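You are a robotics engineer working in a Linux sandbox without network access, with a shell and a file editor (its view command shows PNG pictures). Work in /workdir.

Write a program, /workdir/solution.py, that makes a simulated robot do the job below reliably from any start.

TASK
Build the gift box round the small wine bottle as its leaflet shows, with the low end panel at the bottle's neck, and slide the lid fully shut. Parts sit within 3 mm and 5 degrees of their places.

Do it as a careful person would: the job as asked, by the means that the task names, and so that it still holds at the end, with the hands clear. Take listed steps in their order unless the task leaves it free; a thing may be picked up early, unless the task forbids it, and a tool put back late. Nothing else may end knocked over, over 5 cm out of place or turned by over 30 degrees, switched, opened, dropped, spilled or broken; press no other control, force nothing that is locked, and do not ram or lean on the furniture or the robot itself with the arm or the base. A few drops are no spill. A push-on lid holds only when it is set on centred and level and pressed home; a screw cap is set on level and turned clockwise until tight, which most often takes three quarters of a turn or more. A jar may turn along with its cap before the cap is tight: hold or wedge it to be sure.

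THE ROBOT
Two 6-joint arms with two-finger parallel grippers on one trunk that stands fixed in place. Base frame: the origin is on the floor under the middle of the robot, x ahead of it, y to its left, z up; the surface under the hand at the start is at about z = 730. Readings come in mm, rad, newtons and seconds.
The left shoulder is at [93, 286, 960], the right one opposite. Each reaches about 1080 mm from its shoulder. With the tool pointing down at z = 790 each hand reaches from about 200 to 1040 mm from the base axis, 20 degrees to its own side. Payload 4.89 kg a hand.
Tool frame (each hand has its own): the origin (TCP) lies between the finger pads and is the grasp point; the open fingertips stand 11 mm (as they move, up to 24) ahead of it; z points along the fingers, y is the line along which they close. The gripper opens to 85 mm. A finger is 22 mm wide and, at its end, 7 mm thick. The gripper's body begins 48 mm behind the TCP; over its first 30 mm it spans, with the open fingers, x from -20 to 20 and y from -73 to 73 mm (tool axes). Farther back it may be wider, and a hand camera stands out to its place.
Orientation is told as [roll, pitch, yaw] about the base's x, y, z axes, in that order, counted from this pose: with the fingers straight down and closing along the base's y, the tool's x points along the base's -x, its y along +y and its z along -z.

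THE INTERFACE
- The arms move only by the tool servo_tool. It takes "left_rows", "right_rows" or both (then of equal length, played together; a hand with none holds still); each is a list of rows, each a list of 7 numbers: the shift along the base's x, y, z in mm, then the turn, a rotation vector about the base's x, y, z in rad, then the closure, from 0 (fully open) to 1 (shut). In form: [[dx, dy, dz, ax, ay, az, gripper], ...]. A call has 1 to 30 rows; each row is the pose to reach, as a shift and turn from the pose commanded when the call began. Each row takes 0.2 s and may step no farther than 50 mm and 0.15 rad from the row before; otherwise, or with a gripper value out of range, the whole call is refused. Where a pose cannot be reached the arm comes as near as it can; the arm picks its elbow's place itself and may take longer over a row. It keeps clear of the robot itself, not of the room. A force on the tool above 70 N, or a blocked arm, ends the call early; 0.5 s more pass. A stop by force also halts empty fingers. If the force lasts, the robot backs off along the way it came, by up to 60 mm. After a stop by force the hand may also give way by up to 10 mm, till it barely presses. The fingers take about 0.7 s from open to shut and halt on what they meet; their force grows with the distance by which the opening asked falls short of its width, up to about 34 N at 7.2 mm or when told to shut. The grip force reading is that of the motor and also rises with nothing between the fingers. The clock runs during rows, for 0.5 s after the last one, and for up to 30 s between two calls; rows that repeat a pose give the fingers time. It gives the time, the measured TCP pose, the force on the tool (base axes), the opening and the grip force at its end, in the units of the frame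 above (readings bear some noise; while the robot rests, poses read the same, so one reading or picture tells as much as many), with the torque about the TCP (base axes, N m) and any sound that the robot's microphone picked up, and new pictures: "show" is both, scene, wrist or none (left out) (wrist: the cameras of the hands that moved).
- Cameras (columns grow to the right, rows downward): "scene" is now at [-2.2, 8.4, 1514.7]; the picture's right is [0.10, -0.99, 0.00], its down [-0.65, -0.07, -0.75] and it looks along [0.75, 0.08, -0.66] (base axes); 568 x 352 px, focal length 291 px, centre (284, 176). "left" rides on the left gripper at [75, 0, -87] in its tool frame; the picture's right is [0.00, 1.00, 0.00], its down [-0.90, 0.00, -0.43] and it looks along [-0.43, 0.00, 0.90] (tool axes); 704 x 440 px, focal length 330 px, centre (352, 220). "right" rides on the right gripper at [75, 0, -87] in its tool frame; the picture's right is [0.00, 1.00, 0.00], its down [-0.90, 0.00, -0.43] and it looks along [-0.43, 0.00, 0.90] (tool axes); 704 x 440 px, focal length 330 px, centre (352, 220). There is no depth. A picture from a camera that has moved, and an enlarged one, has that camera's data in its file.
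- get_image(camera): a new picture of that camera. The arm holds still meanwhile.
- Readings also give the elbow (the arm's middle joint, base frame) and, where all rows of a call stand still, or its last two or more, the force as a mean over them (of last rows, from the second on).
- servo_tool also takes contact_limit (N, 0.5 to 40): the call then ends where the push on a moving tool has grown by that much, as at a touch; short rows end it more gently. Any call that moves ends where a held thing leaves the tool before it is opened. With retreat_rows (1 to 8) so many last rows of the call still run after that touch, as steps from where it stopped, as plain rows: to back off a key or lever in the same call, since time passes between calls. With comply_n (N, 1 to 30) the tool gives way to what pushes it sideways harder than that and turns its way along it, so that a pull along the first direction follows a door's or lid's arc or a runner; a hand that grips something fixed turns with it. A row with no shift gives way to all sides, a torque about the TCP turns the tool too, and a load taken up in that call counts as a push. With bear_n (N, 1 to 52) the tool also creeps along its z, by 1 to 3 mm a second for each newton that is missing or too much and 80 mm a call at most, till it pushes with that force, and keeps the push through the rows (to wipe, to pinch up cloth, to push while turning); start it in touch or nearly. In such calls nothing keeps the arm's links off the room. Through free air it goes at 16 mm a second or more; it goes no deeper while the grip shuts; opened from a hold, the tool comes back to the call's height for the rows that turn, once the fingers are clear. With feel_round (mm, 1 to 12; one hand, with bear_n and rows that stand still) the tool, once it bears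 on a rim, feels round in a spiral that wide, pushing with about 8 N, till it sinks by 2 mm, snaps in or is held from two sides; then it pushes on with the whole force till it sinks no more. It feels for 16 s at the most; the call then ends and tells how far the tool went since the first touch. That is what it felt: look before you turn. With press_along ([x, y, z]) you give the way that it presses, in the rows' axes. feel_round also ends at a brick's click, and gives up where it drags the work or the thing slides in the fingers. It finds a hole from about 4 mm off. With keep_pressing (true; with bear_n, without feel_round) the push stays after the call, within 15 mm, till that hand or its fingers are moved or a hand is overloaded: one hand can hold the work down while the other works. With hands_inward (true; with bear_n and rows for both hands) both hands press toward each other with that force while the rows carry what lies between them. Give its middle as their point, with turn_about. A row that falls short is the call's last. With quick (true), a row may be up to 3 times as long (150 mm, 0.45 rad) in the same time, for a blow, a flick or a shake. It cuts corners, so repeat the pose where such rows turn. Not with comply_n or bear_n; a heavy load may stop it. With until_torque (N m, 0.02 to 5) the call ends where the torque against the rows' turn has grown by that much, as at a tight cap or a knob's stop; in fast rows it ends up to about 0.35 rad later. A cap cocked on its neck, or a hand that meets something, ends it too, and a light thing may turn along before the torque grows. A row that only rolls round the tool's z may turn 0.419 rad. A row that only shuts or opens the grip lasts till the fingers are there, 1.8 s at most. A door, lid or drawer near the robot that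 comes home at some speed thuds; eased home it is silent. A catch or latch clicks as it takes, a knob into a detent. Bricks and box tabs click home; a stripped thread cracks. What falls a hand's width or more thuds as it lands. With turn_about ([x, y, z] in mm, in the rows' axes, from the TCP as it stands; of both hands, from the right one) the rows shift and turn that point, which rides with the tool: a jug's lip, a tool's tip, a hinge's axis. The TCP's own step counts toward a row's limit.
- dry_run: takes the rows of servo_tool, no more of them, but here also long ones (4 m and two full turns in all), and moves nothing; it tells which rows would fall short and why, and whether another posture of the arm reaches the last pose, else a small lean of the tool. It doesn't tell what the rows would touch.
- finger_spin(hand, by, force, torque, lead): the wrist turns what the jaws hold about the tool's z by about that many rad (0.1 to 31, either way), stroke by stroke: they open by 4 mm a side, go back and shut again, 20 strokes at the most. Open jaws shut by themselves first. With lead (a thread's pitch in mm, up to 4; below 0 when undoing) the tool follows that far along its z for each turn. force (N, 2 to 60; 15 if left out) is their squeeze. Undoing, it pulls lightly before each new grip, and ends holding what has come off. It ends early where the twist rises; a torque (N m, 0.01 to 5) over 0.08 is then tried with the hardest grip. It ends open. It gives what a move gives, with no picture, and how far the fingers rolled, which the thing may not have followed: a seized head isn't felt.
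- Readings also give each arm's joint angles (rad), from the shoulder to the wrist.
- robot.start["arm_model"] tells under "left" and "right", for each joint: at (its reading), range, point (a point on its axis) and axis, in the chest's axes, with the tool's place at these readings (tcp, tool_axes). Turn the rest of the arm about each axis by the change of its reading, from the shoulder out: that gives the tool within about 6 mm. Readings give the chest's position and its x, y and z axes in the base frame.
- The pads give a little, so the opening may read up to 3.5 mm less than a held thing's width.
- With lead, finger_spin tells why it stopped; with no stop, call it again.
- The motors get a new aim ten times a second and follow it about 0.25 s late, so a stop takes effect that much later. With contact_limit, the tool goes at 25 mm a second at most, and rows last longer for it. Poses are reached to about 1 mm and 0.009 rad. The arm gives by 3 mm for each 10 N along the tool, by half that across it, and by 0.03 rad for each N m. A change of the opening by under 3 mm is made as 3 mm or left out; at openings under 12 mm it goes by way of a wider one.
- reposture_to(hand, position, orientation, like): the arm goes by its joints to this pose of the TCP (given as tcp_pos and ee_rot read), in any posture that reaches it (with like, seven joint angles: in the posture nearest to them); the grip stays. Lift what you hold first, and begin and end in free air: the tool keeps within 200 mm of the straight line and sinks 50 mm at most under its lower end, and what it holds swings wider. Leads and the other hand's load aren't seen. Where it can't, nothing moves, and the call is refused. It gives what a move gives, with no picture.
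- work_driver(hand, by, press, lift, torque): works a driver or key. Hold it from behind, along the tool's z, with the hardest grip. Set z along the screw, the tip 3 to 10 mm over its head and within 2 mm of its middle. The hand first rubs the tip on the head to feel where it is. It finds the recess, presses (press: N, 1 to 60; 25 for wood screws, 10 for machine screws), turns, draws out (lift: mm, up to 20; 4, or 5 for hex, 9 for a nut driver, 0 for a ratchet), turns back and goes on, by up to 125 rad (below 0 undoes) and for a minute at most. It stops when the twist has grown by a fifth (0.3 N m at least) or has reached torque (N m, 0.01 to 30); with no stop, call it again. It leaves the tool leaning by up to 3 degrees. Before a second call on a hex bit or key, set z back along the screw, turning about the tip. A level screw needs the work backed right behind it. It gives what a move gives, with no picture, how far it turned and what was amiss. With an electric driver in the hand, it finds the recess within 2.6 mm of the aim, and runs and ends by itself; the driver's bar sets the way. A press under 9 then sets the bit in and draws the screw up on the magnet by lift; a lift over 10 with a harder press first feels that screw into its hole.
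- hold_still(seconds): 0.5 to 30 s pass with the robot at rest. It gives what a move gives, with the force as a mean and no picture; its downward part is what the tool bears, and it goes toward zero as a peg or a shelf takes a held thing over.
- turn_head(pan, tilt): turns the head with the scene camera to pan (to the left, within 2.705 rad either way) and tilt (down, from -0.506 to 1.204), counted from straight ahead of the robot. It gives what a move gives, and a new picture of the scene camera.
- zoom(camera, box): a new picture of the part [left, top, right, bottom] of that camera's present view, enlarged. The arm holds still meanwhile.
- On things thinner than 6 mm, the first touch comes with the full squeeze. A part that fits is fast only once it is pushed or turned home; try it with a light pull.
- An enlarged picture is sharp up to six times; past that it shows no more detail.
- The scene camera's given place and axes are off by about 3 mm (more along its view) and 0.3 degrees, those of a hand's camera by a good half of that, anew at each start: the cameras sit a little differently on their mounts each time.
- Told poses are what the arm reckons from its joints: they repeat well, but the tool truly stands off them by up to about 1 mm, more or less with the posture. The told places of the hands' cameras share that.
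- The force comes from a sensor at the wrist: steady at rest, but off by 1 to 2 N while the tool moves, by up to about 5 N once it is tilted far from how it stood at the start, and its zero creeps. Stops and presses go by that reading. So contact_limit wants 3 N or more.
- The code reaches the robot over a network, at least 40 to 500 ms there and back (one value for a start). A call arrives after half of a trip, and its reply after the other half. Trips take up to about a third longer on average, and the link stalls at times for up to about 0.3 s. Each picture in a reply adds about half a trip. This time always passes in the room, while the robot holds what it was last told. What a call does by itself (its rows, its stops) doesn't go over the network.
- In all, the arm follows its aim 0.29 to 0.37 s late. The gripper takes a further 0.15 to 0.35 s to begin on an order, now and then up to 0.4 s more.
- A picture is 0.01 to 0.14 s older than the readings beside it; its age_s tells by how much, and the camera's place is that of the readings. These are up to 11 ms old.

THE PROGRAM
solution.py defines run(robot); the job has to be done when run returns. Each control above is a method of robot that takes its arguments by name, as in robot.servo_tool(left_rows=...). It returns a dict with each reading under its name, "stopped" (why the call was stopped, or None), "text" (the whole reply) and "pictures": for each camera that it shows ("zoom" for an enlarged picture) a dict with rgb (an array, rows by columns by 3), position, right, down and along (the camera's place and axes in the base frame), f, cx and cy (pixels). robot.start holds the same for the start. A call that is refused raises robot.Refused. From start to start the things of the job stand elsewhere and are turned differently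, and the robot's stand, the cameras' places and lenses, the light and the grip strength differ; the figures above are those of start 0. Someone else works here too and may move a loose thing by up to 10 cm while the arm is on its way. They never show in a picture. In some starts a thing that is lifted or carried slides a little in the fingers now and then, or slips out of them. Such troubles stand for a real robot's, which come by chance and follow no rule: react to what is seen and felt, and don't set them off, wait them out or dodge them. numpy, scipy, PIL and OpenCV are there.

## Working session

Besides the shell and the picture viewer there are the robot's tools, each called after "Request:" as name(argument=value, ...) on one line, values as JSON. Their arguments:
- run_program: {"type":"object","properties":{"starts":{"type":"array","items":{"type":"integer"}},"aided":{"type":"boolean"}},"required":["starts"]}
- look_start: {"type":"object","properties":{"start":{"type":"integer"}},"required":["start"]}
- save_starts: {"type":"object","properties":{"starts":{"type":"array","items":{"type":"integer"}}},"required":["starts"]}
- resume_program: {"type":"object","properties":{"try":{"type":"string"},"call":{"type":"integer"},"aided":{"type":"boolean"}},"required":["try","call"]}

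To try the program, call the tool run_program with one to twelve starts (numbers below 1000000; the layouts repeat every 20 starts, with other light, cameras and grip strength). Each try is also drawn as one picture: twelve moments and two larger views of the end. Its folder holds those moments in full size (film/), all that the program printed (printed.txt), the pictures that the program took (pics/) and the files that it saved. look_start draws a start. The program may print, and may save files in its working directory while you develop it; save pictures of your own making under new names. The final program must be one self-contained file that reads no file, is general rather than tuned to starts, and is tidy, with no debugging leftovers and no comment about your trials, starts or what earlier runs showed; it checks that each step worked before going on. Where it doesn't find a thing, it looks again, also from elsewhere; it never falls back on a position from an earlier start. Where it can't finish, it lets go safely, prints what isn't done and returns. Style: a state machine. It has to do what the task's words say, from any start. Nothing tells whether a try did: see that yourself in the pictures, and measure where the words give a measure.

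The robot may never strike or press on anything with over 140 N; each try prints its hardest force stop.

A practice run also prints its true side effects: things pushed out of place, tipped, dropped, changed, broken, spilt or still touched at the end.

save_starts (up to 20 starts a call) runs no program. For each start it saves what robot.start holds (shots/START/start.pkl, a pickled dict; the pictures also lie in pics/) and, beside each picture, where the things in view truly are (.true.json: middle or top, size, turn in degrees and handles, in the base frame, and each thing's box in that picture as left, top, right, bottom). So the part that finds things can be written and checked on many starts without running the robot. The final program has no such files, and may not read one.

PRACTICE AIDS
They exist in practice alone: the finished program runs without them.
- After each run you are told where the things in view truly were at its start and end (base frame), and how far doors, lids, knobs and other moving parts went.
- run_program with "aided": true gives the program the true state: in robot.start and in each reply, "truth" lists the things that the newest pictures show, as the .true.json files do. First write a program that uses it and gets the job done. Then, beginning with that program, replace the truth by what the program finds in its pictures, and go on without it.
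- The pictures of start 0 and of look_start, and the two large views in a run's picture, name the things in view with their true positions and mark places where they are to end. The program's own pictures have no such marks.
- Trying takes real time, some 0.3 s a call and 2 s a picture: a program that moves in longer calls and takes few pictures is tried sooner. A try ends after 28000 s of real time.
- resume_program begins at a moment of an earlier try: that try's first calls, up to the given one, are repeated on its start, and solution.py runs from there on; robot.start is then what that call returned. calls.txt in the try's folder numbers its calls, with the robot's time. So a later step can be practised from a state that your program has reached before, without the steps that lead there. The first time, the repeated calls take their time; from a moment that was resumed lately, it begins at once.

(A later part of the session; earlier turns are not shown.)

Request:
run_program(starts=[110,111,112,113,114,115,116,118])

```text
start 110: the program ran to its end; ended at 925 s after 391 calls; force stops 0; side effects: none; picture: runs/032_start110/film.png
truly, at the start (base frame, mm): grooved walnut corner post middle [755.0, -195.0, 790.0], turned 0.0 degrees; grooved walnut corner post middle [755.0, -245.0, 790.0], turned -90.0 degrees; grooved walnut corner post middle [755.0, -295.0, 790.0], turned -90.0 degrees; grooved walnut corner post middle [755.0, -345.0, 790.0], turned -180.0 degrees; railed side panel middle [886.0, 320.0, 785.0], turned -90.0 degrees; railed side panel middle [941.0, 320.0, 785.0], turned -90.0 degrees; tall end panel middle [825.0, 256.0, 785.0], turned -90.0 degrees; low end panel middle [825.0, 384.0, 779.0], turned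 -90.0 degrees; bottle neck cradle middle [770.0, 256.0, 766.0], turned -90.0 degrees; bottle foot cradle middle [736.0, 369.0, 756.0], turned 103.0 degrees; small wine bottle middle [980.0, -318.0, 840.0], turned -179.0 degrees; small sliding lid middle [865.0, -266.0, 769.0], turned -90.0 degrees
truly, at the end (base frame, mm): grooved walnut corner post middle [936.0, -88.0, 790.0], turned 90.0 degrees; grooved walnut corner post middle [937.0, 128.0, 790.0], turned 180.0 degrees; grooved walnut corner post middle [833.0, 128.0, 790.0], turned -90.0 degrees; grooved walnut corner post middle [833.0, -88.0, 790.0], turned 0.0 degrees; railed side panel middle [931.0, 20.0, 794.0], turned 90.0 degrees; railed side panel middle [1000.0, 161.0, 746.0], turned -86.0 degrees; tall end panel middle [825.0, 256.0, 785.0], turned -90.0 degrees; low end panel middle [825.0, 384.0, 779.0], turned -90.0 degrees; bottle neck cradle middle [885.0, -52.0, 767.0], turned 180.0 degrees; bottle foot cradle middle [885.0, 80.0, 762.0], turned 0.0 degrees; small wine bottle middle [885.0, 21.0, 788.0], turned 180.0 degrees; small sliding lid middle [865.0, -266.0, 769.0], turned -90.0 degrees; gift box leaflet middle [1139.0, 245.0, 863.0], turned -90.0 degrees; teal kit board middle [870.0, 20.0, 748.0], turned -90.0 degrees; mortised gift box floor middle [885.0, 20.0, 749.0], turned -90.0 degrees; ice pail leaflet middle [1139.0, -205.0, 863.0], turned -90.0 degrees
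Setback: the corner post has slipped out of the fingers
Setback: the neck cradle has slipped out of the fingers
Setback: the side panel lies too far askew in the fingers
Setback: the side panel has slipped out of the fingers
Setback: the side panel lay in a tight spot
Setback: no hand can get at the side panel
Setback: no hand can get at the side panel
setbacks [0, 1, 0, 0, 0, 1, 0, 1, 11, 0, 0, 0, 0] real 1030

start 111: the program ran to its end; ended at 1262 s after 622 calls; force stops 0; side effects: none; picture: runs/032_start111/film.png
truly, at the start (base frame, mm): grooved walnut corner post middle [555.0, -145.0, 790.0], turned 0.0 degrees; grooved walnut corner post middle [555.0, -195.0, 790.0], turned -90.0 degrees; grooved walnut corner post middle [555.0, -245.0, 790.0], turned -90.0 degrees; grooved walnut corner post middle [555.0, -295.0, 790.0], turned -180.0 degrees; railed side panel middle [686.0, 370.0, 785.0], turned -90.0 degrees; railed side panel middle [741.0, 370.0, 785.0], turned -90.0 degrees; tall end panel middle [625.0, 306.0, 785.0], turned -90.0 degrees; low end panel middle [625.0, 434.0, 779.0], turned -90.0 degrees; bottle neck cradle middle [570.0, 306.0, 766.0], turned -90.0 degrees; bottle foot cradle middle [570.0, 545.0, 734.0], turned 165.0 degrees; small wine bottle middle [770.0, -367.0, 840.0], turned -90.0 degrees; small sliding lid middle [665.0, -216.0, 769.0], turned -90.0 degrees; mortised gift box floor middle [685.0, 70.0, 749.0], turned -90.0 degrees; teal kit board middle [670.0, 70.0, 748.0], turned -90.0 degrees; gift box leaflet middle [938.0, 315.0, 863.0], turned -90.0 degrees; ice pail leaflet middle [939.0, -155.0, 863.0], turned -90.0 degrees
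truly, at the end (base frame, mm): grooved walnut corner post middle [633.0, -38.0, 790.0], turned 0.0 degrees; grooved walnut corner post middle [737.0, 178.0, 790.0], turned 180.0 degrees; grooved walnut corner post middle [737.0, -38.0, 790.0], turned 90.0 degrees; grooved walnut corner post middle [633.0, 178.0, 790.0], turned -90.0 degrees; railed side panel middle [732.0, 70.0, 794.0], turned 90.0 degrees; railed side panel middle [638.0, 70.0, 794.0], turned -90.0 degrees; tall end panel middle [685.0, 178.0, 794.0], turned 0.0 degrees; low end panel middle [684.0, -39.0, 788.0], turned -180.0 degrees; bottle neck cradle middle [685.0, -2.0, 767.0], turned 180.0 degrees; small wine bottle middle [685.0, 71.0, 788.0], turned -179.0 degrees; small sliding lid middle [685.0, 64.0, 831.0], turned -90.0 degrees
Setback: the corner post has slipped out of the fingers
Setback: the corner post sticks 6 mm before its seat
Setback: the corner post has slipped out of the fingers
Setback: the corner post has been moved
Setback: the corner post has slipped out of the fingers
Setback: the side panel has slipped out of the fingers
Setback: the low end panel has slipped out of the fingers
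Setback: the low end panel lay in a tight spot
Setback: the low end panel lay in a tight spot
The gift box is built and its lid is shut.
setbacks [2, 0, 2, 1, 0, 0, 0, 1, 0, 0, 5, 0, 0] real 1397

start 112: the program ran to its end; ended at 1077 s after 523 calls; force stops 0; side effects: none; picture: runs/032_start112/film.png
truly, at the start (base frame, mm): grooved walnut corner post middle [705.0, -145.0, 790.0], turned 0.0 degrees; grooved walnut corner post middle [705.0, -195.0, 790.0], turned -90.0 degrees; grooved walnut corner post middle [705.0, -245.0, 790.0], turned -90.0 degrees; grooved walnut corner post middle [705.0, -295.0, 790.0], turned -180.0 degrees; railed side panel middle [836.0, 370.0, 785.0], turned -90.0 degrees; railed side panel middle [891.0, 370.0, 785.0], turned -90.0 degrees; tall end panel middle [775.0, 306.0, 785.0], turned -90.0 degrees; low end panel middle [775.0, 434.0, 779.0], turned -90.0 degrees; bottle neck cradle middle [720.0, 306.0, 766.0], turned -90.0 degrees; bottle foot cradle middle [687.0, 450.0, 756.0], turned -80.0 degrees; small wine bottle middle [941.0, -294.0, 840.0], turned 45.0 degrees; small sliding lid middle [815.0, -216.0, 769.0], turned -90.0 degrees; teal kit board middle [820.0, 70.0, 748.0], turned -90.0 degrees; mortised gift box floor middle [835.0, 70.0, 749.0], turned -90.0 degrees
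truly, at the end (base frame, mm): grooved walnut corner post middle [888.0, 178.0, 790.0], turned 180.0 degrees; grooved walnut corner post middle [783.0, -38.0, 790.0], turned 0.0 degrees; grooved walnut corner post middle [886.0, -38.0, 790.0], turned 90.0 degrees; grooved walnut corner post middle [784.0, 178.0, 790.0], turned -91.0 degrees; railed side panel middle [882.0, 70.0, 794.0], turned 90.0 degrees; railed side panel middle [788.0, 70.0, 794.0], turned -90.0 degrees; tall end panel middle [836.0, 178.0, 794.0], turned 0.0 degrees; low end panel middle [835.0, -38.0, 788.0], turned 180.0 degrees; small sliding lid middle [836.0, 64.0, 831.0], turned -90.0 degrees
Setback: the corner post has slipped out of the fingers
Setback: the corner post lies too far askew in the fingers
Setback: the corner post sticks 6 mm before its seat
Setback: the corner post has slipped out of the fingers
Setback: the corner post sticks 6 mm before its seat
Setback: the low end panel has slipped out of the fingers
The gift box is built and its lid is shut.
setbacks [0, 3, 2, 0, 0, 0, 0, 0, 0, 0, 1, 0, 0] real 1194

start 113: the program ran to its end; ended at 1579 s after 590 calls; force stops 0; side effects: none; picture: runs/032_start113/film.png
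truly, at the start (base frame, mm): grooved walnut corner post middle [555.0, -245.0, 790.0], turned 0.0 degrees; grooved walnut corner post middle [555.0, -295.0, 790.0], turned -90.0 degrees; grooved walnut corner post middle [555.0, -345.0, 790.0], turned -90.0 degrees; grooved walnut corner post middle [555.0, -395.0, 790.0], turned -180.0 degrees; railed side panel middle [686.0, 270.0, 785.0], turned -90.0 degrees; railed side panel middle [741.0, 270.0, 785.0], turned -90.0 degrees; tall end panel middle [625.0, 206.0, 785.0], turned -90.0 degrees; low end panel middle [625.0, 334.0, 779.0], turned -90.0 degrees; bottle neck cradle middle [570.0, 206.0, 766.0], turned -90.0 degrees; bottle foot cradle middle [532.0, 102.0, 756.0], turned 36.0 degrees; small wine bottle middle [776.0, -595.0, 756.0], turned 179.0 degrees; small sliding lid middle [665.0, -316.0, 769.0], turned -90.0 degrees; gift box leaflet middle [939.0, 195.0, 863.0], turned -90.0 degrees; ice pail leaflet middle [939.0, -255.0, 863.0], turned -90.0 degrees; teal kit board middle [670.0, -30.0, 748.0], turned -90.0 degrees; mortised gift box floor middle [685.0, -30.0, 749.0], turned -90.0 degrees
truly, at the end (base frame, mm): grooved walnut corner post middle [737.0, 78.0, 790.0], turned 180.0 degrees; grooved walnut corner post middle [737.0, -138.0, 790.0], turned 90.0 degrees; grooved walnut corner post middle [633.0, 78.0, 790.0], turned -90.0 degrees; grooved walnut corner post middle [633.0, -138.0, 790.0], turned 0.0 degrees; railed side panel middle [732.0, -29.0, 794.0], turned 90.0 degrees; railed side panel middle [638.0, -30.0, 794.0], turned -90.0 degrees; tall end panel middle [685.0, 78.0, 794.0], turned 0.0 degrees; low end panel middle [685.0, -138.0, 788.0], turned 0.0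 degrees; bottle neck cradle middle [685.0, -101.0, 767.0], turned 180.0 degrees; bottle foot cradle middle [685.0, 30.0, 762.0], turned 180.0 degrees; small wine bottle middle [685.0, -29.0, 788.0], turned 180.0 degrees; small sliding lid middle [684.0, -35.0, 831.0], turned -90.0 degrees
Setback: the corner post has slipped out of the fingers
Setback: the foot cradle has slipped out of the fingers
Setback: the side panel has slipped out of the fingers
Setback: the side panel has slipped out of the fingers
Setback: the fingers have missed the side panel
Setback: the fingers have missed the side panel
Setback: the fingers have missed the side panel
Setback: the fingers have missed the side panel
The gift box is built and its lid is shut.
setbacks [1, 0, 0, 0, 1, 0, 0, 1, 5, 0, 0, 0, 0] real 1528

start 114: the program ran to its end; ended at 1631 s after 584 calls; force stops 0; side effects: gift post0 is still touched; picture: runs/032_start114/film.png
truly, at the start (base frame, mm): grooved walnut corner post middle [655.0, -295.0, 790.0], turned 0.0 degrees; grooved walnut corner post middle [655.0, -345.0, 790.0], turned -90.0 degrees; grooved walnut corner post middle [655.0, -395.0, 790.0], turned -90.0 degrees; grooved walnut corner post middle [655.0, -445.0, 790.0], turned -180.0 degrees; railed side panel middle [786.0, 220.0, 785.0], turned -90.0 degrees; railed side panel middle [841.0, 220.0, 785.0], turned -90.0 degrees; tall end panel middle [725.0, 156.0, 785.0], turned -90.0 degrees; low end panel middle [725.0, 284.0, 779.0], turned -90.0 degrees; bottle neck cradle middle [670.0, 156.0, 766.0], turned -90.0 degrees; bottle foot cradle middle [597.0, 222.0, 744.0], turned 84.0 degrees; small wine bottle middle [880.0, -420.0, 840.0], turned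 -5.0 degrees; small sliding lid middle [765.0, -366.0, 769.0], turned -90.0 degrees; teal kit board middle [770.0, -80.0, 748.0], turned -90.0 degrees; mortised gift box floor middle [785.0, -80.0, 749.0], turned -90.0 degrees; gift box leaflet middle [1039.0, 145.0, 863.0], turned -90.0 degrees
truly, at the end (base frame, mm): grooved walnut corner post middle [728.0, 462.0, 769.0], turned -140.0 degrees; grooved walnut corner post middle [832.0, -187.0, 791.0], turned 90.0 degrees; grooved walnut corner post middle [732.0, 30.0, 790.0], turned -90.0 degrees; grooved walnut corner post middle [731.0, -186.0, 790.0], turned -1.0 degrees; railed side panel middle [826.0, -79.0, 793.0], turned 90.0 degrees; railed side panel middle [841.0, 220.0, 785.0], turned -90.0 degrees; tall end panel middle [725.0, 156.0, 785.0], turned -90.0 degrees; low end panel middle [725.0, 284.0, 779.0], turned -90.0 degrees; bottle neck cradle middle [783.0, -151.0, 767.0], turned 0.0 degrees; bottle foot cradle middle [784.0, -18.0, 762.0], turned 0.0 degrees; small wine bottle middle [784.0, -79.0, 788.0], turned 180.0 degrees; small sliding lid middle [765.0, -366.0, 769.0], turned -90.0 degrees; gift box leaflet middle [1039.0, 145.0, 863.0], turned -90.0 degrees
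Setback: the corner post has slipped out of the fingers
Setback: the corner post sticks 6 mm before its seat
Setback: the corner post has slipped out of the fingers
Setback: the neck cradle sticks 7 mm before its seat
Setback: the side panel has slipped out of the fingers
Setback: the corner post does not sit in its place
Setback: the hands cannot pass the corner post
Setback: the hands cannot pass the corner post
Setback: the hands cannot pass the corner post
Setback: the hands cannot pass the corner post
Setback: the hands cannot pass the corner post
Setback: the hands cannot pass the corner post
Setback: the hands cannot pass the corner post
Setback: the hands cannot pass the corner post
setbacks [8, 2, 0, 1, 0, 1, 0, 1, 1, 0, 0, 0, 0] real 1678

start 115: the program ran to its end; ended at 1054 s after 407 calls; force stops 0; side effects: none; picture: runs/032_start115/film.png
truly, at the start (base frame, mm): grooved walnut corner post middle [555.0, -245.0, 790.0], turned 0.0 degrees; grooved walnut corner post middle [555.0, -295.0, 790.0], turned -90.0 degrees; grooved walnut corner post middle [555.0, -345.0, 790.0], turned -90.0 degrees; grooved walnut corner post middle [555.0, -395.0, 790.0], turned -180.0 degrees; railed side panel middle [686.0, 270.0, 785.0], turned -90.0 degrees; railed side panel middle [741.0, 270.0, 785.0], turned -90.0 degrees; tall end panel middle [625.0, 206.0, 785.0], turned -90.0 degrees; low end panel middle [625.0, 334.0, 779.0], turned -90.0 degrees; bottle neck cradle middle [570.0, 206.0, 766.0], turned -90.0 degrees; bottle foot cradle middle [793.0, 262.0, 756.0], turned -73.0 degrees; small wine bottle middle [754.0, -378.0, 840.0], turned 95.0 degrees; small sliding lid middle [665.0, -316.0, 769.0], turned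 -90.0 degrees; teal kit board middle [670.0, -30.0, 748.0], turned -90.0 degrees; ice pail leaflet middle [939.0, -255.0, 863.0], turned -90.0 degrees; mortised gift box floor middle [685.0, -30.0, 749.0], turned -90.0 degrees; gift box leaflet middle [939.0, 195.0, 863.0], turned -90.0 degrees
truly, at the end (base frame, mm): grooved walnut corner post middle [737.0, 78.0, 790.0], turned 180.0 degrees; grooved walnut corner post middle [737.0, -138.0, 790.0], turned 89.0 degrees; grooved walnut corner post middle [633.0, 79.0, 790.0], turned -90.0 degrees; grooved walnut corner post middle [633.0, -137.0, 790.0], turned 0.0 degrees; railed side panel middle [713.0, 425.0, 763.0], turned -123.0 degrees; railed side panel middle [732.0, -30.0, 794.0], turned 90.0 degrees; tall end panel middle [625.0, 206.0, 785.0], turned -90.0 degrees; low end panel middle [624.0, 334.0, 779.0], turned -90.0 degrees; bottle neck cradle middle [684.0, -101.0, 767.0], turned 180.0 degrees; bottle foot cradle middle [686.0, 31.0, 762.0], turned 180.0 degrees; small wine bottle middle [685.0, -30.0, 788.0], turned 0.0 degrees; small sliding lid middle [665.0, -316.0, 769.0], turned -90.0 degrees; gift box leaflet middle [939.0, 195.0, 863.0], turned -90.0 degrees; teal kit board middle [670.0, -30.0, 748.0], turned -90.0 degrees; mortised gift box floor middle [685.0, -29.0, 749.0], turned -90.0 degrees
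Setback: the corner post has slipped out of the fingers
Setback: the corner post sticks 6 mm before its seat
Setback: the side panel has slipped out of the fingers
Setback: the side panel lay in a tight spot
Setback: the side panel has been moved
Setback: the side panel has been moved
Setback: the fingers have missed the side panel
Setback: the fingers have missed the side panel
Setback: the fingers have missed the side panel
Setback: the fingers have missed the side panel
Setback: the fingers have missed the side panel
Setback: the fingers have missed the side panel
setbacks [0, 0, 0, 2, 0, 0, 0, 3, 8, 0, 0, 0, 0] real 1069

start 116: the program ran to its end; ended at 727 s after 343 calls; force stops 0; side effects: gift post0 is still touched; picture: runs/032_start116/film.png
truly, at the start (base frame, mm): grooved walnut corner post middle [605.0, -295.0, 790.0], turned 0.0 degrees; grooved walnut corner post middle [605.0, -345.0, 790.0], turned -90.0 degrees; grooved walnut corner post middle [605.0, -395.0, 790.0], turned -90.0 degrees; grooved walnut corner post middle [605.0, -445.0, 790.0], turned -180.0 degrees; railed side panel middle [736.0, 220.0, 785.0], turned -90.0 degrees; railed side panel middle [791.0, 220.0, 785.0], turned -90.0 degrees; tall end panel middle [675.0, 156.0, 785.0], turned -90.0 degrees; low end panel middle [675.0, 284.0, 779.0], turned -90.0 degrees; bottle neck cradle middle [620.0, 156.0, 766.0], turned -90.0 degrees; bottle foot cradle middle [840.0, 68.0, 756.0], turned 86.0 degrees; small wine bottle middle [835.0, -459.0, 840.0], turned -132.0 degrees; small sliding lid middle [715.0, -366.0, 769.0], turned -90.0 degrees; teal kit board middle [720.0, -80.0, 748.0], turned -90.0 degrees; mortised gift box floor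 middle [735.0, -80.0, 749.0], turned -90.0 degrees
truly, at the end (base frame, mm): grooved walnut corner post middle [792.0, 28.0, 901.0], turned 180.0 degrees; grooved walnut corner post middle [790.0, -192.0, 792.0], turned 90.0 degrees; grooved walnut corner post middle [683.0, 28.0, 790.0], turned -90.0 degrees; grooved walnut corner post middle [683.0, -188.0, 790.0], turned 0.0 degrees; railed side panel middle [782.0, -80.0, 794.0], turned 91.0 degrees; railed side panel middle [701.0, 500.0, 734.0], turned -90.0 degrees; tall end panel middle [675.0, 156.0, 785.0], turned -90.0 degrees; low end panel middle [675.0, 284.0, 779.0], turned -90.0 degrees; bottle neck cradle middle [735.0, -152.0, 767.0], turned 0.0 degrees; bottle foot cradle middle [735.0, -20.0, 762.0], turned 0.0 degrees; small wine bottle middle [735.0, -81.0, 788.0], turned -180.0 degrees; small sliding lid middle [715.0, -366.0, 769.0], turned -90.0 degrees; teal kit board middle [720.0, -80.0, 748.0], turned -90.0 degrees; mortised gift box floor middle [735.0, -80.0, 749.0], turned -90.0 degrees; gift box leaflet middle [989.0, 145.0, 863.0], turned -90.0 degrees; ice pail leaflet middle [989.0, -305.0, 863.0], turned -90.0 degrees
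Setback: the corner post sticks 5 mm before its seat
Setback: the corner post has slipped out of the fingers
Setback: the side panel has slipped out of the fingers
Setback: a corner post has been pushed over
Setback: the corner post does not sit in its place
Setback: no way is free for the left arm
Setback: no way is free for the left arm
Setback: no way is free for the left arm
Setback: no way is free for the left arm
Setback: no way is free for the left arm
Setback: no way is free for the left arm
Setback: no way is free for the left arm
setbacks [8, 0, 0, 1, 0, 0, 0, 0, 3, 0, 0, 0, 0] real 815

start 118: the program ran to its end; ended at 844 s after 353 calls; force stops 0; side effects: none; picture: runs/032_start118/film.png
truly, at the start (base frame, mm): grooved walnut corner post middle [655.0, -295.0, 790.0], turned 0.0 degrees; grooved walnut corner post middle [655.0, -345.0, 790.0], turned -90.0 degrees; grooved walnut corner post middle [655.0, -395.0, 790.0], turned -90.0 degrees; grooved walnut corner post middle [655.0, -445.0, 790.0], turned -180.0 degrees; railed side panel middle [786.0, 220.0, 785.0], turned -90.0 degrees; railed side panel middle [841.0, 220.0, 785.0], turned -90.0 degrees; tall end panel middle [725.0, 156.0, 785.0], turned -90.0 degrees; low end panel middle [725.0, 284.0, 779.0], turned -90.0 degrees; bottle neck cradle middle [670.0, 156.0, 766.0], turned -90.0 degrees; bottle foot cradle middle [594.0, 94.0, 734.0], turned 80.0 degrees; small wine bottle middle [823.0, -657.0, 756.0], turned 179.0 degrees; small sliding lid middle [765.0, -366.0, 769.0], turned -90.0 degrees; teal kit board middle [770.0, -80.0, 748.0], turned -90.0 degrees; mortised gift box floor middle [785.0, -80.0, 749.0], turned -90.0 degrees
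truly, at the end (base frame, mm): grooved walnut corner post middle [837.0, -189.0, 790.0], turned 90.0 degrees; grooved walnut corner post middle [732.0, 27.0, 790.0], turned -91.0 degrees; grooved walnut corner post middle [733.0, -189.0, 790.0], turned 0.0 degrees; railed side panel middle [862.0, 65.0, 786.0], turned -164.0 degrees; railed side panel middle [841.0, 220.0, 785.0], turned -90.0 degrees; tall end panel middle [725.0, 156.0, 785.0], turned -90.0 degrees; low end panel middle [725.0, 284.0, 779.0], turned -90.0 degrees; bottle foot cradle middle [785.0, -21.0, 762.0], turned 0.0 degrees; small wine bottle middle [785.0, -81.0, 788.0], turned -180.0 degrees; small sliding lid middle [765.0, -366.0, 769.0], turned -90.0 degrees
Setback: the corner post sticks 6 mm before its seat
Setback: the corner post sticks 6 mm before its seat
Setback: the neck cradle has slipped out of the fingers
Setback: the side panel has slipped out of the fingers
Setback: the side panel is not to be found
setbacks [0, 0, 0, 2, 0, 1, 0, 11, 0, 0, 0, 0, 0] real 939
```

```bash
cd /workdir/dev; python brief.py 032_start110 032_start114 032_start116 | cut -c1-150
```

```text
== 032_start110
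  choose 0 59  plan corner post left cost 8.0 [ 0. -6. 71.3] [ 0. 0.5 -0.9] w 18.0 38.0 True
  carry 1 84  FORCED DROP corner post 9 [ 11.4 -132.3 73.9]
  carry 1 84  SETBACK the corner post has slipped out of the fingers
  search 1 87  24 locate 4 corner post [ 854.4 -137.7 783.8] [ 0. -0. 1.] 45 240.89 9.1s
  choose 4 174  plan neck cradle left cost 6.4 [ 0. 6.4 37.1] [ 0. -0.5 -0.9] w 44.0 64.0 True
  carry 5 180  FORCED DROP neck cradle 8 [-105.8 76.1 59.8]
  carry 5 180  SETBACK the neck cradle has slipped out of the fingers
  search 5 183  42 locate 4 neck cradle [762. 154. 760.5] [ 0. -0. 1.] -126 296.58 9.6s
  choose 5 218  plan bottle right cost 7.4 [ 0. 6. 84.] [ 0. -0.7 -0.7] w 52.0 72.0 True
  choose 6 235  plan side panel left cost 9.6 [ 7.3 5. 76.5] [-0.6 0. -0.8] w 16.0 36.0 True
  insert 7 249  SETBACK the side panel lies too far askew in the fingers
  carry 8 297  FORCED DROP side panel 2 [ 48.7 277.1 147. ]
  carry 8 297  SETBACK the side panel has slipped out of the fingers
  search 8 300  62 locate 3 side panel [981.4 323.7 758.3] [ 1. 0. -0.2] -90 189.03 17.9s
  search 8 300  63 locate 4 side panel [980.9 323.4 758.7] [ 1. 0. -0.2] -90 223.39 13.8s
  choose 8 321  plan side panel left cost 360 [-117.8 -9. 27.6] [-0. 0.8 0.6] w 0.0 0.0 True [ -0. -160. -0.]
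  shove 8 321  SETBACK the side panel lay in a tight spot
  search 8 327  68 locate 4 side panel [644.3 247.8 752. ] [ 0.7 -0. -0.7] -90 13.08 5.9s
  search 8 327  69 locate 3 side panel [996.1 160.3 756.4] [ 1. 0. -0.1] -88 62.81 14.9s
  search 8 327  70 locate 4 side panel [999.8 160.3 746.3] [1. 0.1 0.2] -86 193.92 13.1s
  choose 8 360  SETBACK no hand can get at the side panel
  search 8 360  75 locate 4 side panel [644.5 378.5 751. ] [ 0.7 -0. -0.7] -90 3.86 8.8s
  search 8 360  76 locate 3 side panel [1000.3 160.6 745.6] [1. 0.1 0.2] -87 109.36 5.8s
  search 8 360  77 locate 4 side panel [1000. 160.3 746.2] [1. 0.1 0.2] -86 197.02 9.4s
  choose 8 391  SETBACK no hand can get at the side panel
  end choose 8 391
== 032_start114
  align 0 70  17 held d [ 0.4 -0.2 0.7] [-0. 0.1 0. ] sup [0.93, 0.92, 0.18] 0.63
  inspect 0 77  18 seated d [ 0.2 -0.2 0.2] [ 0.3 -0. 0.3] sup [0.89, 0.93, 0.13] 0.63
  carry 1 86  FORCED DROP corner post 5 [ 52.2 -109.1 74.1]
  carry 1 86  SETBACK the corner post has slipped out of the fingers
  search 1 90  24 locate 4 corner post [ 825.2 -236.8 758.2] [0.2 1. 0.2] 81 265.55 8.7s
  choose 1 107  plan corner post right cost 11.3 [-9.1 0. 49.8] [ 0.6 0. -0.8] w 18.0 38.0 True
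  insert 1 118  SETBACK the corner post sticks 6 mm before its seat
  inspect 2 151  31 old 0 d [-1.6 -0. 0.4] [ 0.1 -2.6 0.4] 0.73
  carry 3 160  FORCED DROP corner post 7 [-117.6 -290.5 73.8]
  carry 3 160  SETBACK the corner post has slipped out of the fingers
  search 3 163  38 locate 4 corner post [ 662.8 -398.1 797.8] [-0. 0. 1.] 152 256.44 7.2s
  align 3 187  40 held d [-0.3 0.1 0.6] [ 0.1 -0.2 -0.1] sup [0.75, 0.83, 0.34] 0.59
  inspect 3 194  41 old 2 d [-1.9 0. 0.1] [ 0.2 -2.9 0.5] 0.67
  align 5 226  47 held d [ 0.5 -0.2 0.4] [ 0. -0. -0.] sup [0.88, 0.25, 0.32] 0.61
  insert 5 230  SETBACK the neck cradle sticks 7 mm before its seat
  align 5 235  48 held d [ 0.1 -0.1 0.1] [ 0. -0.1 0. ] sup [0.88, 0.35, 0.35] 0.64
  choose 5 247  plan bottle right cost 7.4 [ 0. 6. 84.] [ 0. -0.7 -0.7] w 52.0 72.0 True
  align 6 255  51 held d [-0.4 -0.1 -1.6] [ 0.3 -0.2 0.3] sup [0.0, 0.89, 0.28] 0.56
  inspect 6 262  52 old 5 d [ 0.2 -0.4 -1.5] [0.9 0.7 0.1] 0.51
  inspect 6 262  53 seated d [-0.1 -0.4 0.4] [-0.4 0. -0.4] sup [0.68, 0.95, 0.28] 0.6
  inspect 6 262  54 old 1 d [-4.3 0.3 0.7] [-0.2 -7. 0.2] 0.44
  review 7 265
  carry 7 277 hud']
  carry 7 277  FORCED DROP side panel 14 [ 78.9 152.1 145.9]
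  carry 7 277  SETBACK the side panel has slipped out of the fingers
  search 7 280  61 locate 3 side panel [848.3 78.8 765. ] [ 0.2 -1. -0. ] -168 155.73 11.4s
  search 7 280  62 locate 4 side panel [848.8 78.7 765. ] [ 0.2 -1. -0. ] -168 209.85 14.2s
  choose 7 301  plan side panel left cost 6.6 [-51.5 -5.3 38. ] [0. 1. 0.] w 76.0 85.0 False
  align 7 323  67 old 0 d [0.1 1.4 2.7] [-1.8 -0.1 -0.4] 0.32
  align 7 328  67 box d [-0.1 0.1 -0.3] [-0. -0. -0.] sup [0.87, 0.94, 0.43] 0.62
  align 7 328  69 old 0 d [0.2 1.6 2.8] [-2.3 0.4 -0.4] 0.31
  align 7 338  69 box d [-0. -0.2 -0.5] [-0.1 -0.1 0. ] sup [0.88, 0.95, 0.43] 0.61
  align 7 338  71 old 0 d [0.2 1.7 2.3] [-2.5 0.4 -0.2] 0.32
  inspect 7 345  71 box d [0.1 0. 0.1] [0. 0.1 0. ] sup [0.84, 0.96, 0.46] 0.57
  inspect 7 345  72 old 0 d [-0.2 -1. 1.7] [ 1.2 -0.5 0.5] 0.32
  inspect 7 345  73 old 5 d [-0.2 0. -0.1] [-0.3 -0.7 0.1] 0.57
  review 8 348
  review 8 348  75 seated d [2.4 0.5 6.4] [-0.5 4. 0.1] sup [0.3, 0.49] 0.44
  review 8 348  SETBACK the corner post does not sit in its place
  search 0 355  80 locate 4 corner post [ 654.6 -344.5 790.3] [-0. 0. 1.] -90 0.0 8.6s
  search 0 355  81 locate 3 corner post [912. 13.2 751. ] [ 0.7 -0.8 -0. ] 66 140.52 7.1s
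  choose 0 388  plan corner post left cost 29.2 [ 0. -17.8 35.7] [0. 1. 0.1] w 18.0 38.0 False
  offer 0 394  SETBACK the hands cannot pass the corner post
  choose 0 416  plan corner post left cost 23.2 [ 0. -17.9 61. ] [0. 1. 0.] w 18.0 38.0 False
  offer 0 422  SETBACK the hands cannot pass the corner post
  choose 0 443  plan corner post left cost 23.2 [ 0. -17.9 61. ] [0. 1. 0.] w 18.0 38.0 False
  offer 0 449  SETBACK the hands cannot pass the corner post
  choose 0 470  plan corner post left cost 23.2 [ 0. -17.9 61. ] [0. 1. 0.] w 18.0 38.0 False
  offer 0 476  SETBACK the hands cannot pass the corner post
  choose 0 497  plan corner post left cost 23.2 [ 0. -17.9 61. ] [0. 1. 0.] w 18.0 38.0 False
  offer 0 503  SETBACK the hands cannot pass the corner post
  choose 0 524  plan corner post left cost 23.2 [ 0. -17.9 61. ] [0. 1. 0.] w 18.0 38.0 False
  offer 0 530  SETBACK the hands cannot pass the corner post
  choose 0 551  plan corner post left cost 23.2 [ 0. -17.9 61. ] [0. 1. 0.] w 18.0 38.0 False
  offer 0 557  SETBACK the hands cannot pass the corner post
  choose 0 578  plan corner post left cost 23.2 [ 0. -17.9 61. ] [0. 1. 0.] w 18.0 38.0 False
  offer 0 584  SETBACK the hands cannot pass the corner post
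  end offer 0 584
== 032_start116
  search 0 24  10 locate 4 bottle [ 834.2 -457.8 840. ] [-0. 0. 1.] 176 145.93 12.5s
  insert 0 72  SETBACK the corner post sticks 5 mm before its seat
  carry 3 127  FORCED DROP corner post 20 [ -67.2 -157.7 74.6]
  carry 3 127  SETBACK the corner post has slipped out of the fingers
  search 3 130  31 locate 3 corner post [ 658. -267.9 783.8] [-0. -0. 1.] 56 113.89 8.8s
  search 3 130  32 locate 4 corner post [ 658.2 -267.4 783.8] [-0. -0. 1.] 56 134.19 8.0s
  choose 5 208  plan bottle right cost 7.1 [ 0. 6. 84.] [ 0. -0.7 -0.7] w 52.0 72.0 True
  carry 8 267  FORCED DROP side panel 9 [ -6.7 115.1 146.3]
  carry 8 267  SETBACK the side panel has slipped out of the fingers
  search 8 270  55 locate 4 side panel [749.7 87.6 803.6] [-0.4 -0.1 0.9] -79 361.72 7.5s
  search 8 270  56 locate 4 side panel [749.9 87.4 803.5] [-0.4 -0.1 0.9] -79 371.01 7.8s
  align 8 306  59 old 0 d [4.3 0.1 0.1] [0.1 7.1 0.2] 0.78
  align 8 306  SETBACK a corner post has been pushed over
  review 8 311
  review 8 311  60 seated d [4.5 0.2 0.5] [ 0.2 6.9 -0.1] sup [0.87, 0.86] 0.86
  review 8 311  SETBACK the corner post does not sit in its place
  choose 0 337  plan corner post left cost 11.8 [ 0. -10.9 29.2] [ 0. 0.6 -0.8] w 18.0 38.0 True
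  carry 0 343  SETBACK no way is free for the left arm
  carry 0 343  SETBACK no way is free for the left arm
  carry 0 343  SETBACK no way is free for the left arm
  carry 0 343  SETBACK no way is free for the left arm
  carry 0 343  SETBACK no way is free for the left arm
  carry 0 343  SETBACK no way is free for the left arm
  carry 0 343  SETBACK no way is free for the left arm
  end carry 0 343
```

```bash
cd /workdir/dev; python brief.py 032_start115 032_start118 032_start113 | cut -c1-150; cat js.py
```

```text
== 032_start115
  search 0 24  10 locate 4 bottle [ 753. -378. 840.] [0. 0. 1.] 83 119.48 16.7s
  search 0 44  15 locate 4 foot cradle [ 510.9 -279.8 841.5] [-0.5 0.3 -0.8] 151 7.57 7.5s
  search 0 44  16 locate 4 foot cradle [792.8 262.7 755.5] [ 0. -0. 1.] 107 118.2 4.9s
  carry 3 142  FORCED DROP corner post 5 [ -61.3 -137.9 74. ]
  carry 3 142  SETBACK the corner post has slipped out of the fingers
  search 3 146  32 locate 4 corner post [ 554.5 -244.8 790.3] [0. 0. 1.] -0 0.0 8.0s
  search 3 146  33 locate 3 corner post [ 613.1 -200.6 783.8] [ 0. -0. 1.] 43 127.52 7.6s
  search 3 146  34 locate 4 corner post [ 613.2 -200.7 783.8] [-0. -0. 1.] 43 248.82 14.5s
  insert 3 190  SETBACK the corner post sticks 6 mm before its seat
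  choose 5 243  plan bottle right cost 7.2 [ 0. 6. 84.] [ 0. -0.7 -0.7] w 52.0 72.0 True
  approach 6 245  45 loose d [1.5 0.3 0.4] [-0.1 -0.9 -3.1] sup [0.76, 0.82] 0.8
  carry 7 270 hud']
  carry 7 270  FORCED DROP side panel 5 [ 7.7 253.1 146.5]
  carry 7 270  SETBACK the side panel has slipped out of the fingers
  search 7 273  53 locate 3 side panel [707.4 259.2 799.5] [ 0.5 -0. 0.9] -93 238.53 14.4s
  search 7 273  54 locate 4 side panel [707.1 259.1 798.7] [ 0.5 -0. 0.9] -93 256.32 19.5s
  choose 7 295  plan side panel right cost 360 [124.1 2.4 32.7] [-0.2 0.7 -0.7] w 0.0 0.0 True [ 0. 160. 0.]
  shove 7 296  SETBACK the side panel lay in a tight spot
  search 7 303  59 locate 3 side panel [722.6 399.4 793.5] [ 0.6 -0. 0.8] -121 229.31 7.9s
  search 7 303  60 locate 4 side panel [721.9 399.7 793.7] [ 0.6 -0. 0.8] -121 266.22 16.6s
  approach 8 358  66 loose d [ 9.2 -14.3 -0. ] [0.9 0.8 0.9] sup [0.52, 0.17] 0.52
  approach 8 358  SETBACK the side panel has been moved
  approach 8 361  67 loose d [ -1.9 -12.1 -0. ] [-0.3 -0.1 1.1] sup [0.72, 0.16] 0.72
  approach 8 361  SETBACK the side panel has been moved
  grip 8 367  SETBACK the fingers have missed the side panel
  approach 8 371  69 loose d [-0.1 -0.7 -0. ] [ 0.2 0.4 -0.1] sup [0.61, 0.16] 0.61
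  grip 8 374  SETBACK the fingers have missed the side panel
  approach 8 378  70 loose d [ 0.2 0.3 -0. ] [ 0.2 0.5 -0. ] sup [0.57, 0.14] 0.57
  grip 8 381  SETBACK the fingers have missed the side panel
  approach 8 385  71 loose d [-0.6 -0.8 -0. ] [-0.1 0.1 0.1] sup [0.57, 0.15] 0.57
  grip 8 389  SETBACK the fingers have missed the side panel
  approach 8 393  72 loose d [-0.5 -1.4 -0. ] [-0.1 0.2 0.1] sup [0.53, 0.18] 0.53
  grip 8 396  SETBACK the fingers have missed the side panel
  approach 8 400  73 loose d [-1. -0.6 -0. ] [-0.1 0.2 0.1] sup [0.59, 0.19] 0.59
  grip 8 403  SETBACK the fingers have missed the side panel
  end grip 8 403
== 032_start118
  insert 3 119  SETBACK the corner post sticks 6 mm before its seat
  insert 3 128  SETBACK the corner post sticks 6 mm before its seat
  choose 3 143  plan foot cradle left cost 3.3 [ 0. -13.2 19. ] [0. 1. 0.] w 70.0 85.0 False
  carry 5 183  FORCED DROP neck cradle 10 [-40.2 37.3 123.2]
  carry 5 183  SETBACK the neck cradle has slipped out of the fingers
  search 5 186  39 locate 4 neck cradle [659.6 -24. 746. ] [-0.8 -0.6 -0. ] 125 210.0 5.2s
  choose 5 203  plan neck cradle left cost 4.2 [ 0. -18.8 26. ] [0. 1. 0.] w 44.0 64.0 False
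  carry 7 259 hud']
  carry 7 259  FORCED DROP side panel 15 [ 80.4 136. 146.1]
  carry 7 259  SETBACK the side panel has slipped out of the fingers
  search 7 262  53 locate 4 side panel [738.7 -80.5 794.6] [-0. -0. 1.] -90 0.0 11.2s
  search 7 262  54 locate 3 side panel [859.4 93.9 776. ] [ 0.1 -0. -1. ] -163 -6.16 11.9s
  search 7 262  55 locate 3 side panel [857.4 96.9 767.8] [ 0. -0. -1.] -166 -1.47 6.2s
  search 7 262  56 locate 3 side panel [734.2 -83.5 790.3] [-0. 0.1 1. ] 99 7.68 12.8s
  search 7 262  57 locate 3 side panel [ 795.3 -672.4 833.2] [ 0.3 -0.9 -0.3] -73 23.86 9.4s
  search 7 262  58 locate 3 side panel [782. 221.3 785. ] [ 0. -0. 1.] 82 3.8 4.6s
  search 7 262  59 locate 3 side panel [866.1 56.6 902.1] [0. 0. 1.] 173 -7.02 7.3s
  search 7 262  60 locate 3 side panel [734.8 -84.9 779.3] [-0. 0. -1.] 94 -1.71 9.3s
  search 7 262  61 locate 3 side panel [775.4 190.8 869. ] [-0.7 0.4 0.6] 74 12.6 6.9s
  search 7 262  62 locate 3 side panel [527.9 229.4 763. ] [-0.9 -0.1 0.4] -85 11.31 5.1s
  search 7 262  63 locate 3 side panel [ 889.1 -634.1 810.2] [ 0.7 -0.1 0.7] 118 16.42 11.2s
  search 7 262  64 locate 3 side panel [736.6 -77.9 787.5] [-0. -0. 1.] -92 17.97 8.6s
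  search 7 262  65 locate 3 side panel [866.2 56.3 902.1] [ 0. -0. 1.] 173 0.0 4.0s
  search 7 262  66 locate 3 side panel [866.2 56.3 902.1] [ 0. -0. 1.] 173 0.0 3.7s
  search 7 262  SETBACK the side panel is not to be found
  end search 7 262
== 032_start113
  carry 0 62  (right hand): the held thing left the tool; the
  carry 0 62  SETBACK the corner post has slipped out of the fingers
  carry 4 160 hud']
  carry 4 160  FORCED DROP foot cradle 9 [ 0.3 60.5 87.7]
  carry 4 160  SETBACK the foot cradle has slipped out of the fingers
  search 4 163  38 locate 4 foot cradle [646.9 49.4 769.9] [0. 0. 1.] -171 306.13 8.4s
  carry 7 244 hud']
  carry 7 244  FORCED DROP side panel 5 [ 40.4 46.6 146.4]
  carry 7 244  SETBACK the side panel has slipped out of the fingers
  search 7 248  53 locate 4 side panel [714.9 59.2 793.6] [-0.1 -0.1 1. ] 132 447.26 15.7s
  carry 8 306 hud']
  carry 8 306  FORCED DROP side panel 5 [ 23.6 208.2 145.9]
  carry 8 306  SETBACK the side panel has slipped out of the fingers
  search 8 309  64 locate 4 side panel [770.1 246.3 760.7] [-1. -0. 0.3] 91 228.75 12.1s
  search 8 309  65 locate 4 side panel [769.9 246.6 761. ] [-1. -0. 0.3] 91 269.93 14.7s
  choose 8 336  plan side panel left cost 5.1 [-0. -5.3 38. ] [0. 1. 0.] w 76.0 85.0 False
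  offer 8 343  67 held d [ 3.3 -2.3 -4. ] [-0. 0.2 0.4] sup [0.88, 0.46, 0.66] 0.6
  offer 8 343  68 held d [ 0.2 -0.1 -0.2] [0.2 0.1 0.1] sup [0.96, 0.47, 0.64] 0.59
  approach 8 352  69 freely d [-1.4 -0.6 3.7] [0.7 0.3 0.3] sup [0.61, 0.43] 0.52
  grip 8 356  SETBACK the fingers have missed the side panel
  offer 8 363  70 held d [ 0. -0. -0.] [ 0.1 0.3 -0.1] sup [0.96, 0.5, 0.68] 0.62
  approach 8 367  71 freely d [-1.5 -0.6 3.8] [0.7 0.3 0.3] sup [0.61, 0.43] 0.52
  grip 8 371  SETBACK the fingers have missed the side panel
  offer 8 378  72 held d [ 0. -0. -0.] [ 0.1 0.4 -0.2] sup [0.96, 0.5, 0.69] 0.63
  approach 8 382  73 freely d [-1.6 -0.5 4. ] [0.6 0.2 0.1] sup [0.57, 0.41] 0.49
  grip 8 386  SETBACK the fingers have missed the side panel
  offer 8 393  74 held d [0. 0.8 1. ] [-1.3 1.1 -0.3] sup [0.92, 0.65, 0.53] 0.59
  approach 8 398  75 freely d [-1.1 -0.3 2.5] [-1.6 -0. -0.4] sup [0.53, 0.66] 0.6
  grip 8 401  SETBACK the fingers have missed the side panel
  search 8 413  80 locate 4 side panel [534.9 -47.6 749.7] [0.5 0.9 0.2] -30 183.54 7.3s
  search 8 413  81 locate 4 side panel [534.4 -48.2 749.6] [0.5 0.9 0.3] -30 229.55 14.2s
  choose 8 438  plan side panel left cost 6.1 [-50.4 -8.3 38. ] [-0.1 1. 0. ] w 76.0 85.0 False
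  inspect 10 549  98 old 5 d [-0.2 0.1 1.3] [-0.3 -0.5 -0. ] 0.57
  end finish 12 588
import sys,glob,cv2
from dbg import sheet
ims=[]
for a in sys.argv[1:]:
    r,n=a.split('/');f=glob.glob('/workdir/runs/%s/m%03d_*.jpg'%(r,int(n)))[0];im=cv2.imread(f)
    s=min(1,740/im.shape[1],260/im.shape[0]);im=cv2.resize(im,None,fx=s,fy=s,interpolation=cv2.INTER_AREA);cv2.putText(im,a[-6:],(3,14),0,.5,(0,255,255),1);ims.append(im)
sheet(ims,'/tmp/a.png',1500)
```

```bash
cd /workdir/runs; for d in 02[5-9]* 03*; do [ -f $d/log.txt ] && awk -v d=$d '/^[a-z]/{st=$1" "$3" t"$7} /FORCED/{f=1} /has slipped/{ if(!f) printf "%s %s |", st, $3" "$4; f=0} END{print " <- " d}' $d/log.txt; done | awk '{print}' | grep -v "^ <-" ; ls -d 02[5-9]* 03* | wc -l; cat /workdir/dev/st.py
```

```text
carry 8 t541 side panel | <- 027_start38
carry 5 t294 neck cradle | <- 028_start40
lift 1 t131 corner post | <- 028_start42
lift 3 t184 corner post | <- 028_start45
carry 3 t191 corner post | <- 028_start46
carry 3 t211 corner post | <- 029_start24
lift 10 t823 low end | <- 031_start102
carry 2 t222 corner post | <- 031_start106
carry 3 t421 corner post |lift 7 t681 side panel | <- 032_start111
carry 0 t170 corner post | <- 032_start113
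58
import sys,glob,re
for a in sys.argv[1:]:
  for d in sorted(glob.glob('/workdir/runs/'+a+'*')):
    L=open(d+'/log.txt').read().split('\n')
    for i,l in enumerate(L):
        if 'sticks' in l and 'post' in l:
            j=max(k for k in range(i) if L[k].startswith('align'))
            if L[j-1].startswith('recover') or L[j-2].startswith('recover') or L[j-3].startswith('recover'): continue
            p=max(k for k in range(i) if ' plan ' in L[k]);print(d[-3:],re.sub(r'\s+',' ',L[p]))
            e=next(k for k in range(i,len(L)) if L[k].startswith('release'))
            for x in L[j-2:e]:
                if re.match(r'\s+(e|f|\d+ (box|held)) |align|  SET',x): print('   ',re.sub(r'\s+',' ',x).split(' real')[0][:125])
```

```bash
cd /workdir/dev; python st.py 032_start116 032_start118 032_start111 | cut -c1-120
```

```text
116  plan corner post right cost 0.5 [ 0. 0. 72.9] [ 0. -0. -1.] w 18.0 38.0 True 
     e r 370 fast [0.24, -0.01, 0.01] [-0.11, -0.11, 0.16]
    align step 0 call 68 t 152
     16 box d [-0. 0. 0.5] [0. 0. 0.] sup [1.0, 1.0, 0.89] 0.95 at [734.1 -79.9 749.5] 0.2s
     17 held d [ 0.1 -0.4 -0.2] [-0.1 -0.1 0.1] sup [0.91, 0.77, 0.88] 0.87 at [786.3 27.2 819.5] 0.3s
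     f [787.5 29. 858.8] [ 0.2 0. -0.4] [ 0. 1. -1.]
     e r 0 slow [0.45, 0.43, 0.01] [-0.2, -0.28, 0.06]
     f [787.6 28.8 835.2] [0.2 0.5 0.9] [-3. 6. -1.]
     e r 0 fast [0.0, 0.0, 0.0] [-0.0, 0.11, -0.0]
     f [787.5 29.2 834.3] [ 0.3 0. -0.2] [ 1. 5. -4.]
     e r 0 fast [0.0, 0.1, 0.4] [0.0, -0.11, 0.0]
     SETBACK the corner post sticks 5 mm before its seat
     f [787. 28.3 856.9] [-0.3 0.3 -0.7] [-5. -2. -5.]
     e r 21 slow [-0.52, -0.89, 0.6] [0.0, -0.11, 0.0]
    align step 0 call 77 t 163
     17 box d [ 0.3 -0.1 -0.2] [-0. -0. -0.1] sup [1.0, 1.0, 0.96] 0.98 at [734.3 -79.9 749.4] 0.4s
     18 held d [-0. -0. -0.] [-0. -0. 0.] sup [0.93, 0.86, 0.85] 0.88 at [786.2 27.8 818.3] 0.6s
     f [787.1 28.3 856.8] [-0.4 0.2 -0.2] [-4. -5. -3.]
     e r 0 slow [-0.41, 0.67, 0.07] [0.31, 0.23, -0.28]
     f [787.7 28.3 829.5] [-0.3 0.3 1.4] [-8. -7. -1.]
     e r 28 slow [0.2, 0.66, 0.78] [0.31, 0.23, -0.28]
118  plan corner post right cost 0.5 [ 0. 0. 72.9] [ 0. -0. -1.] w 18.0 38.0 True 
     e r 268 fast [0.18, -0.46, -0.43] [0.0, 0.04, 0.17]
    align step 3 call 115 t 264
     24 box d [-0.4 -0.3 -0. ] [-0. 0. -0.] sup [0.88, 0.98, 0.98] 0.91 at [786.2 -79.7 749.6] 1.1s
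     25 held d [-0.4 -0.8 0.7] [-0.2 -0.1 0.1] sup [0.8, 0.88, 0.9] 0.87 at [ 734.6 -188.7 820.4] 0.5s
     f [ 733.9 -187.2 857.9] [-0.4 -0.8 -0.1] [13. -3. 1.]
     e r 0 slow [0.32, 0.22, 0.32] [-0.17, -0.04, -0.14]
     f [ 733.8 -187. 833.8] [-0.3 -0.2 1.4] [8. 4. 3.]
     e r 0 fast [0.0, 0.0, 0.0] [0.0, 0.11, 0.0]
     f [ 733.7 -187. 833.7] [-0.3 0. 0.6] [ 5. -2. 2.]
     e r 0 fast [0.1, 0.0, 0.1] [0.0, 0.11, 0.0]
     SETBACK the corner post sticks 6 mm before its seat
     f [ 733.6 -187.3 855.8] [ 0. -0.1 -0.6] [3. 2. 0.]
     e r 22 slow [-0.03, -0.26, 0.1] [-0.11, 0.0, 0.0]
    align step 3 call 124 t 278
     25 box d [ 0.1 -0. -0.2] [-0. 0. 0.] sup [0.84, 0.98, 0.98] 0.9 at [786.2 -79.6 749.5] 0.5s
     26 held d [-0. -0.1 0.1] [-0.1 0. -0. ] sup [0.92, 0.91, 0.87] 0.9 at [ 734.2 -187.6 818.3] 0.4s
     f [ 733.6 -187.3 855.9] [ 0. -0.7 -0.4] [11. 3. 1.]
     e r 0 slow [0.05, -0.87, 0.19] [0.16, -0.03, -0.22]
     f [ 733.8 -187.2 833.9] [-0.1 -0.7 0.7] [-1. 0. 3.]
     e r 0 fast [0.0, 0.0, 0.1] [0.0, 0.0, 0.0]
     f [ 733.8 -187.2 833.7] [ 0. -0.4 -0.3] [5. 1. 1.]
     e r 0 fast [0.0, 0.0, 0.1] [-0.0, -0.11, -0.0]
     SETBACK the corner post sticks 6 mm before its seat
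     f [ 733.8 -187.3 855.9] [-0.2 -0.3 -0.7] [ 8. -1. -1.]
     e r 22 slow [0.07, -0.06, 0.2] [-0.0, -0.11, -0.0]
    align step 3 call 133 t 292
     26 box d [ 0.7 -0.1 0. ] [-0. 0. -0.] sup [0.84, 0.98, 0.98] 0.91 at [786.7 -79.6 749.7] 0.4s
     27 held d [-0.1 -0. 0. ] [-0.1 -0. -0. ] sup [0.89, 0.91, 0.92] 0.91 at [ 734.7 -187.4 818.4] 0.6s
     f [ 733.8 -188.3 855.5] [ 0.1 0.1 -0.6] [-1. 3. 0.]
     e r 1 slow [-0.29, -0.07, -0.53] [0.11, -0.07, 0.29]
     f [ 733.7 -188.3 828.4] [-0.4 0.7 2.7] [ 5. -4. 2.]
     e r 28 slow [-0.49, -0.12, 0.78] [0.17, -0.06, 0.29]
111  plan corner post left cost 1.6 [ 0. 0. 72.9] [ 0. -0. -1.] w 18.0 38.0 True 
     e l 415 fast [0.27, -0.28, 0.1] [0.26, -0.11, -0.11]
    align step 0 call 95 t 214
     22 box d [-0.8 -0.1 0.2] [0.1 0. 0.1] sup [1.0, 1.0, 0.98] 0.99 at [683.7 70. 749.2] 0.6s
     23 held d [-0.6 0.2 0.7] [ 0.1 -0.1 -0.2] sup [0.96, 0.85, 0.77] 0.83 at [736.5 178.3 820.5] 0.9s
     f [737.6 177. 857.6] [-0.5 0.1 0.1] [-2. -4. 3.]
     e l 0 slow [0.46, -0.15, -0.01] [-0.06, 0.15, 0.02]
     f [738. 176.8 834.5] [-0.5 -0.2 0.8] [-5. 3. 3.]
     e l 0 fast [0.1, 0.1, 0.1] [0.0, 0.0, 0.0]
     f [738. 176.9 834.4] [-0.4 0. 0.3] [-1. -2. 2.]
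     e l 0 fast [0.0, -0.1, 0.1] [0.0, 0.0, 0.0]
     SETBACK the corner post sticks 6 mm before its seat
     f [737.3 177.1 856.3] [-0.1 -0.3 -0.6] [3. 0. 0.]
     e l 22 slow [-0.71, 0.23, -0.1] [-0.11, -0.0, -0.0]
    align step 0 call 104 t 225
     23 box d [0. 0.1 0.5] [-0. -0. -0.1] sup [0.99, 1.0, 0.98] 0.99 at [683.7 69.8 749.3] 0.2s
     24 held d [-0. 0.1 0.2] [ 0. -0. -0.1] sup [0.98, 0.88, 0.8] 0.86 at [736.1 177.3 818.6] 0.3s
     f [737.4 177.1 856.1] [ 0.1 -0.1 -0.7] [0. 4. 0.]
     e l 0 slow [0.18, 0.98, -0.46] [-0.03, 0.13, -0.02]
     f [737.6 176.8 834.4] [0.5 0.7 1.1] [-1. 4. 2.]
     e l 0 fast [0.0, -0.1, 0.1] [0.0, 0.0, 0.0]
     f [737.1 176.5 828.8] [-0.6 0.6 2.9] [-4. -4. 2.]
     e l 6 slow [-0.5, -0.31, 1.34] [0.0, -0.06, -0.0]
```

```bash
cd /workdir/dev; python js.py 032_start118/54 032_start118/55 032_start113/69 032_start113/75 032_start110/63 032_start110/70 032_start115/54 032_start115/67; ls /workdir/runs/032_start118/film | head -20
```

```text
00_0s.png
01_27s.png
02_58s.png
03_110s.png
04_159s.png
05_199s.png
06_254s.png
07_320s.png
08_413s.png
09_545s.png
10_688s.png
11_844s.png
```

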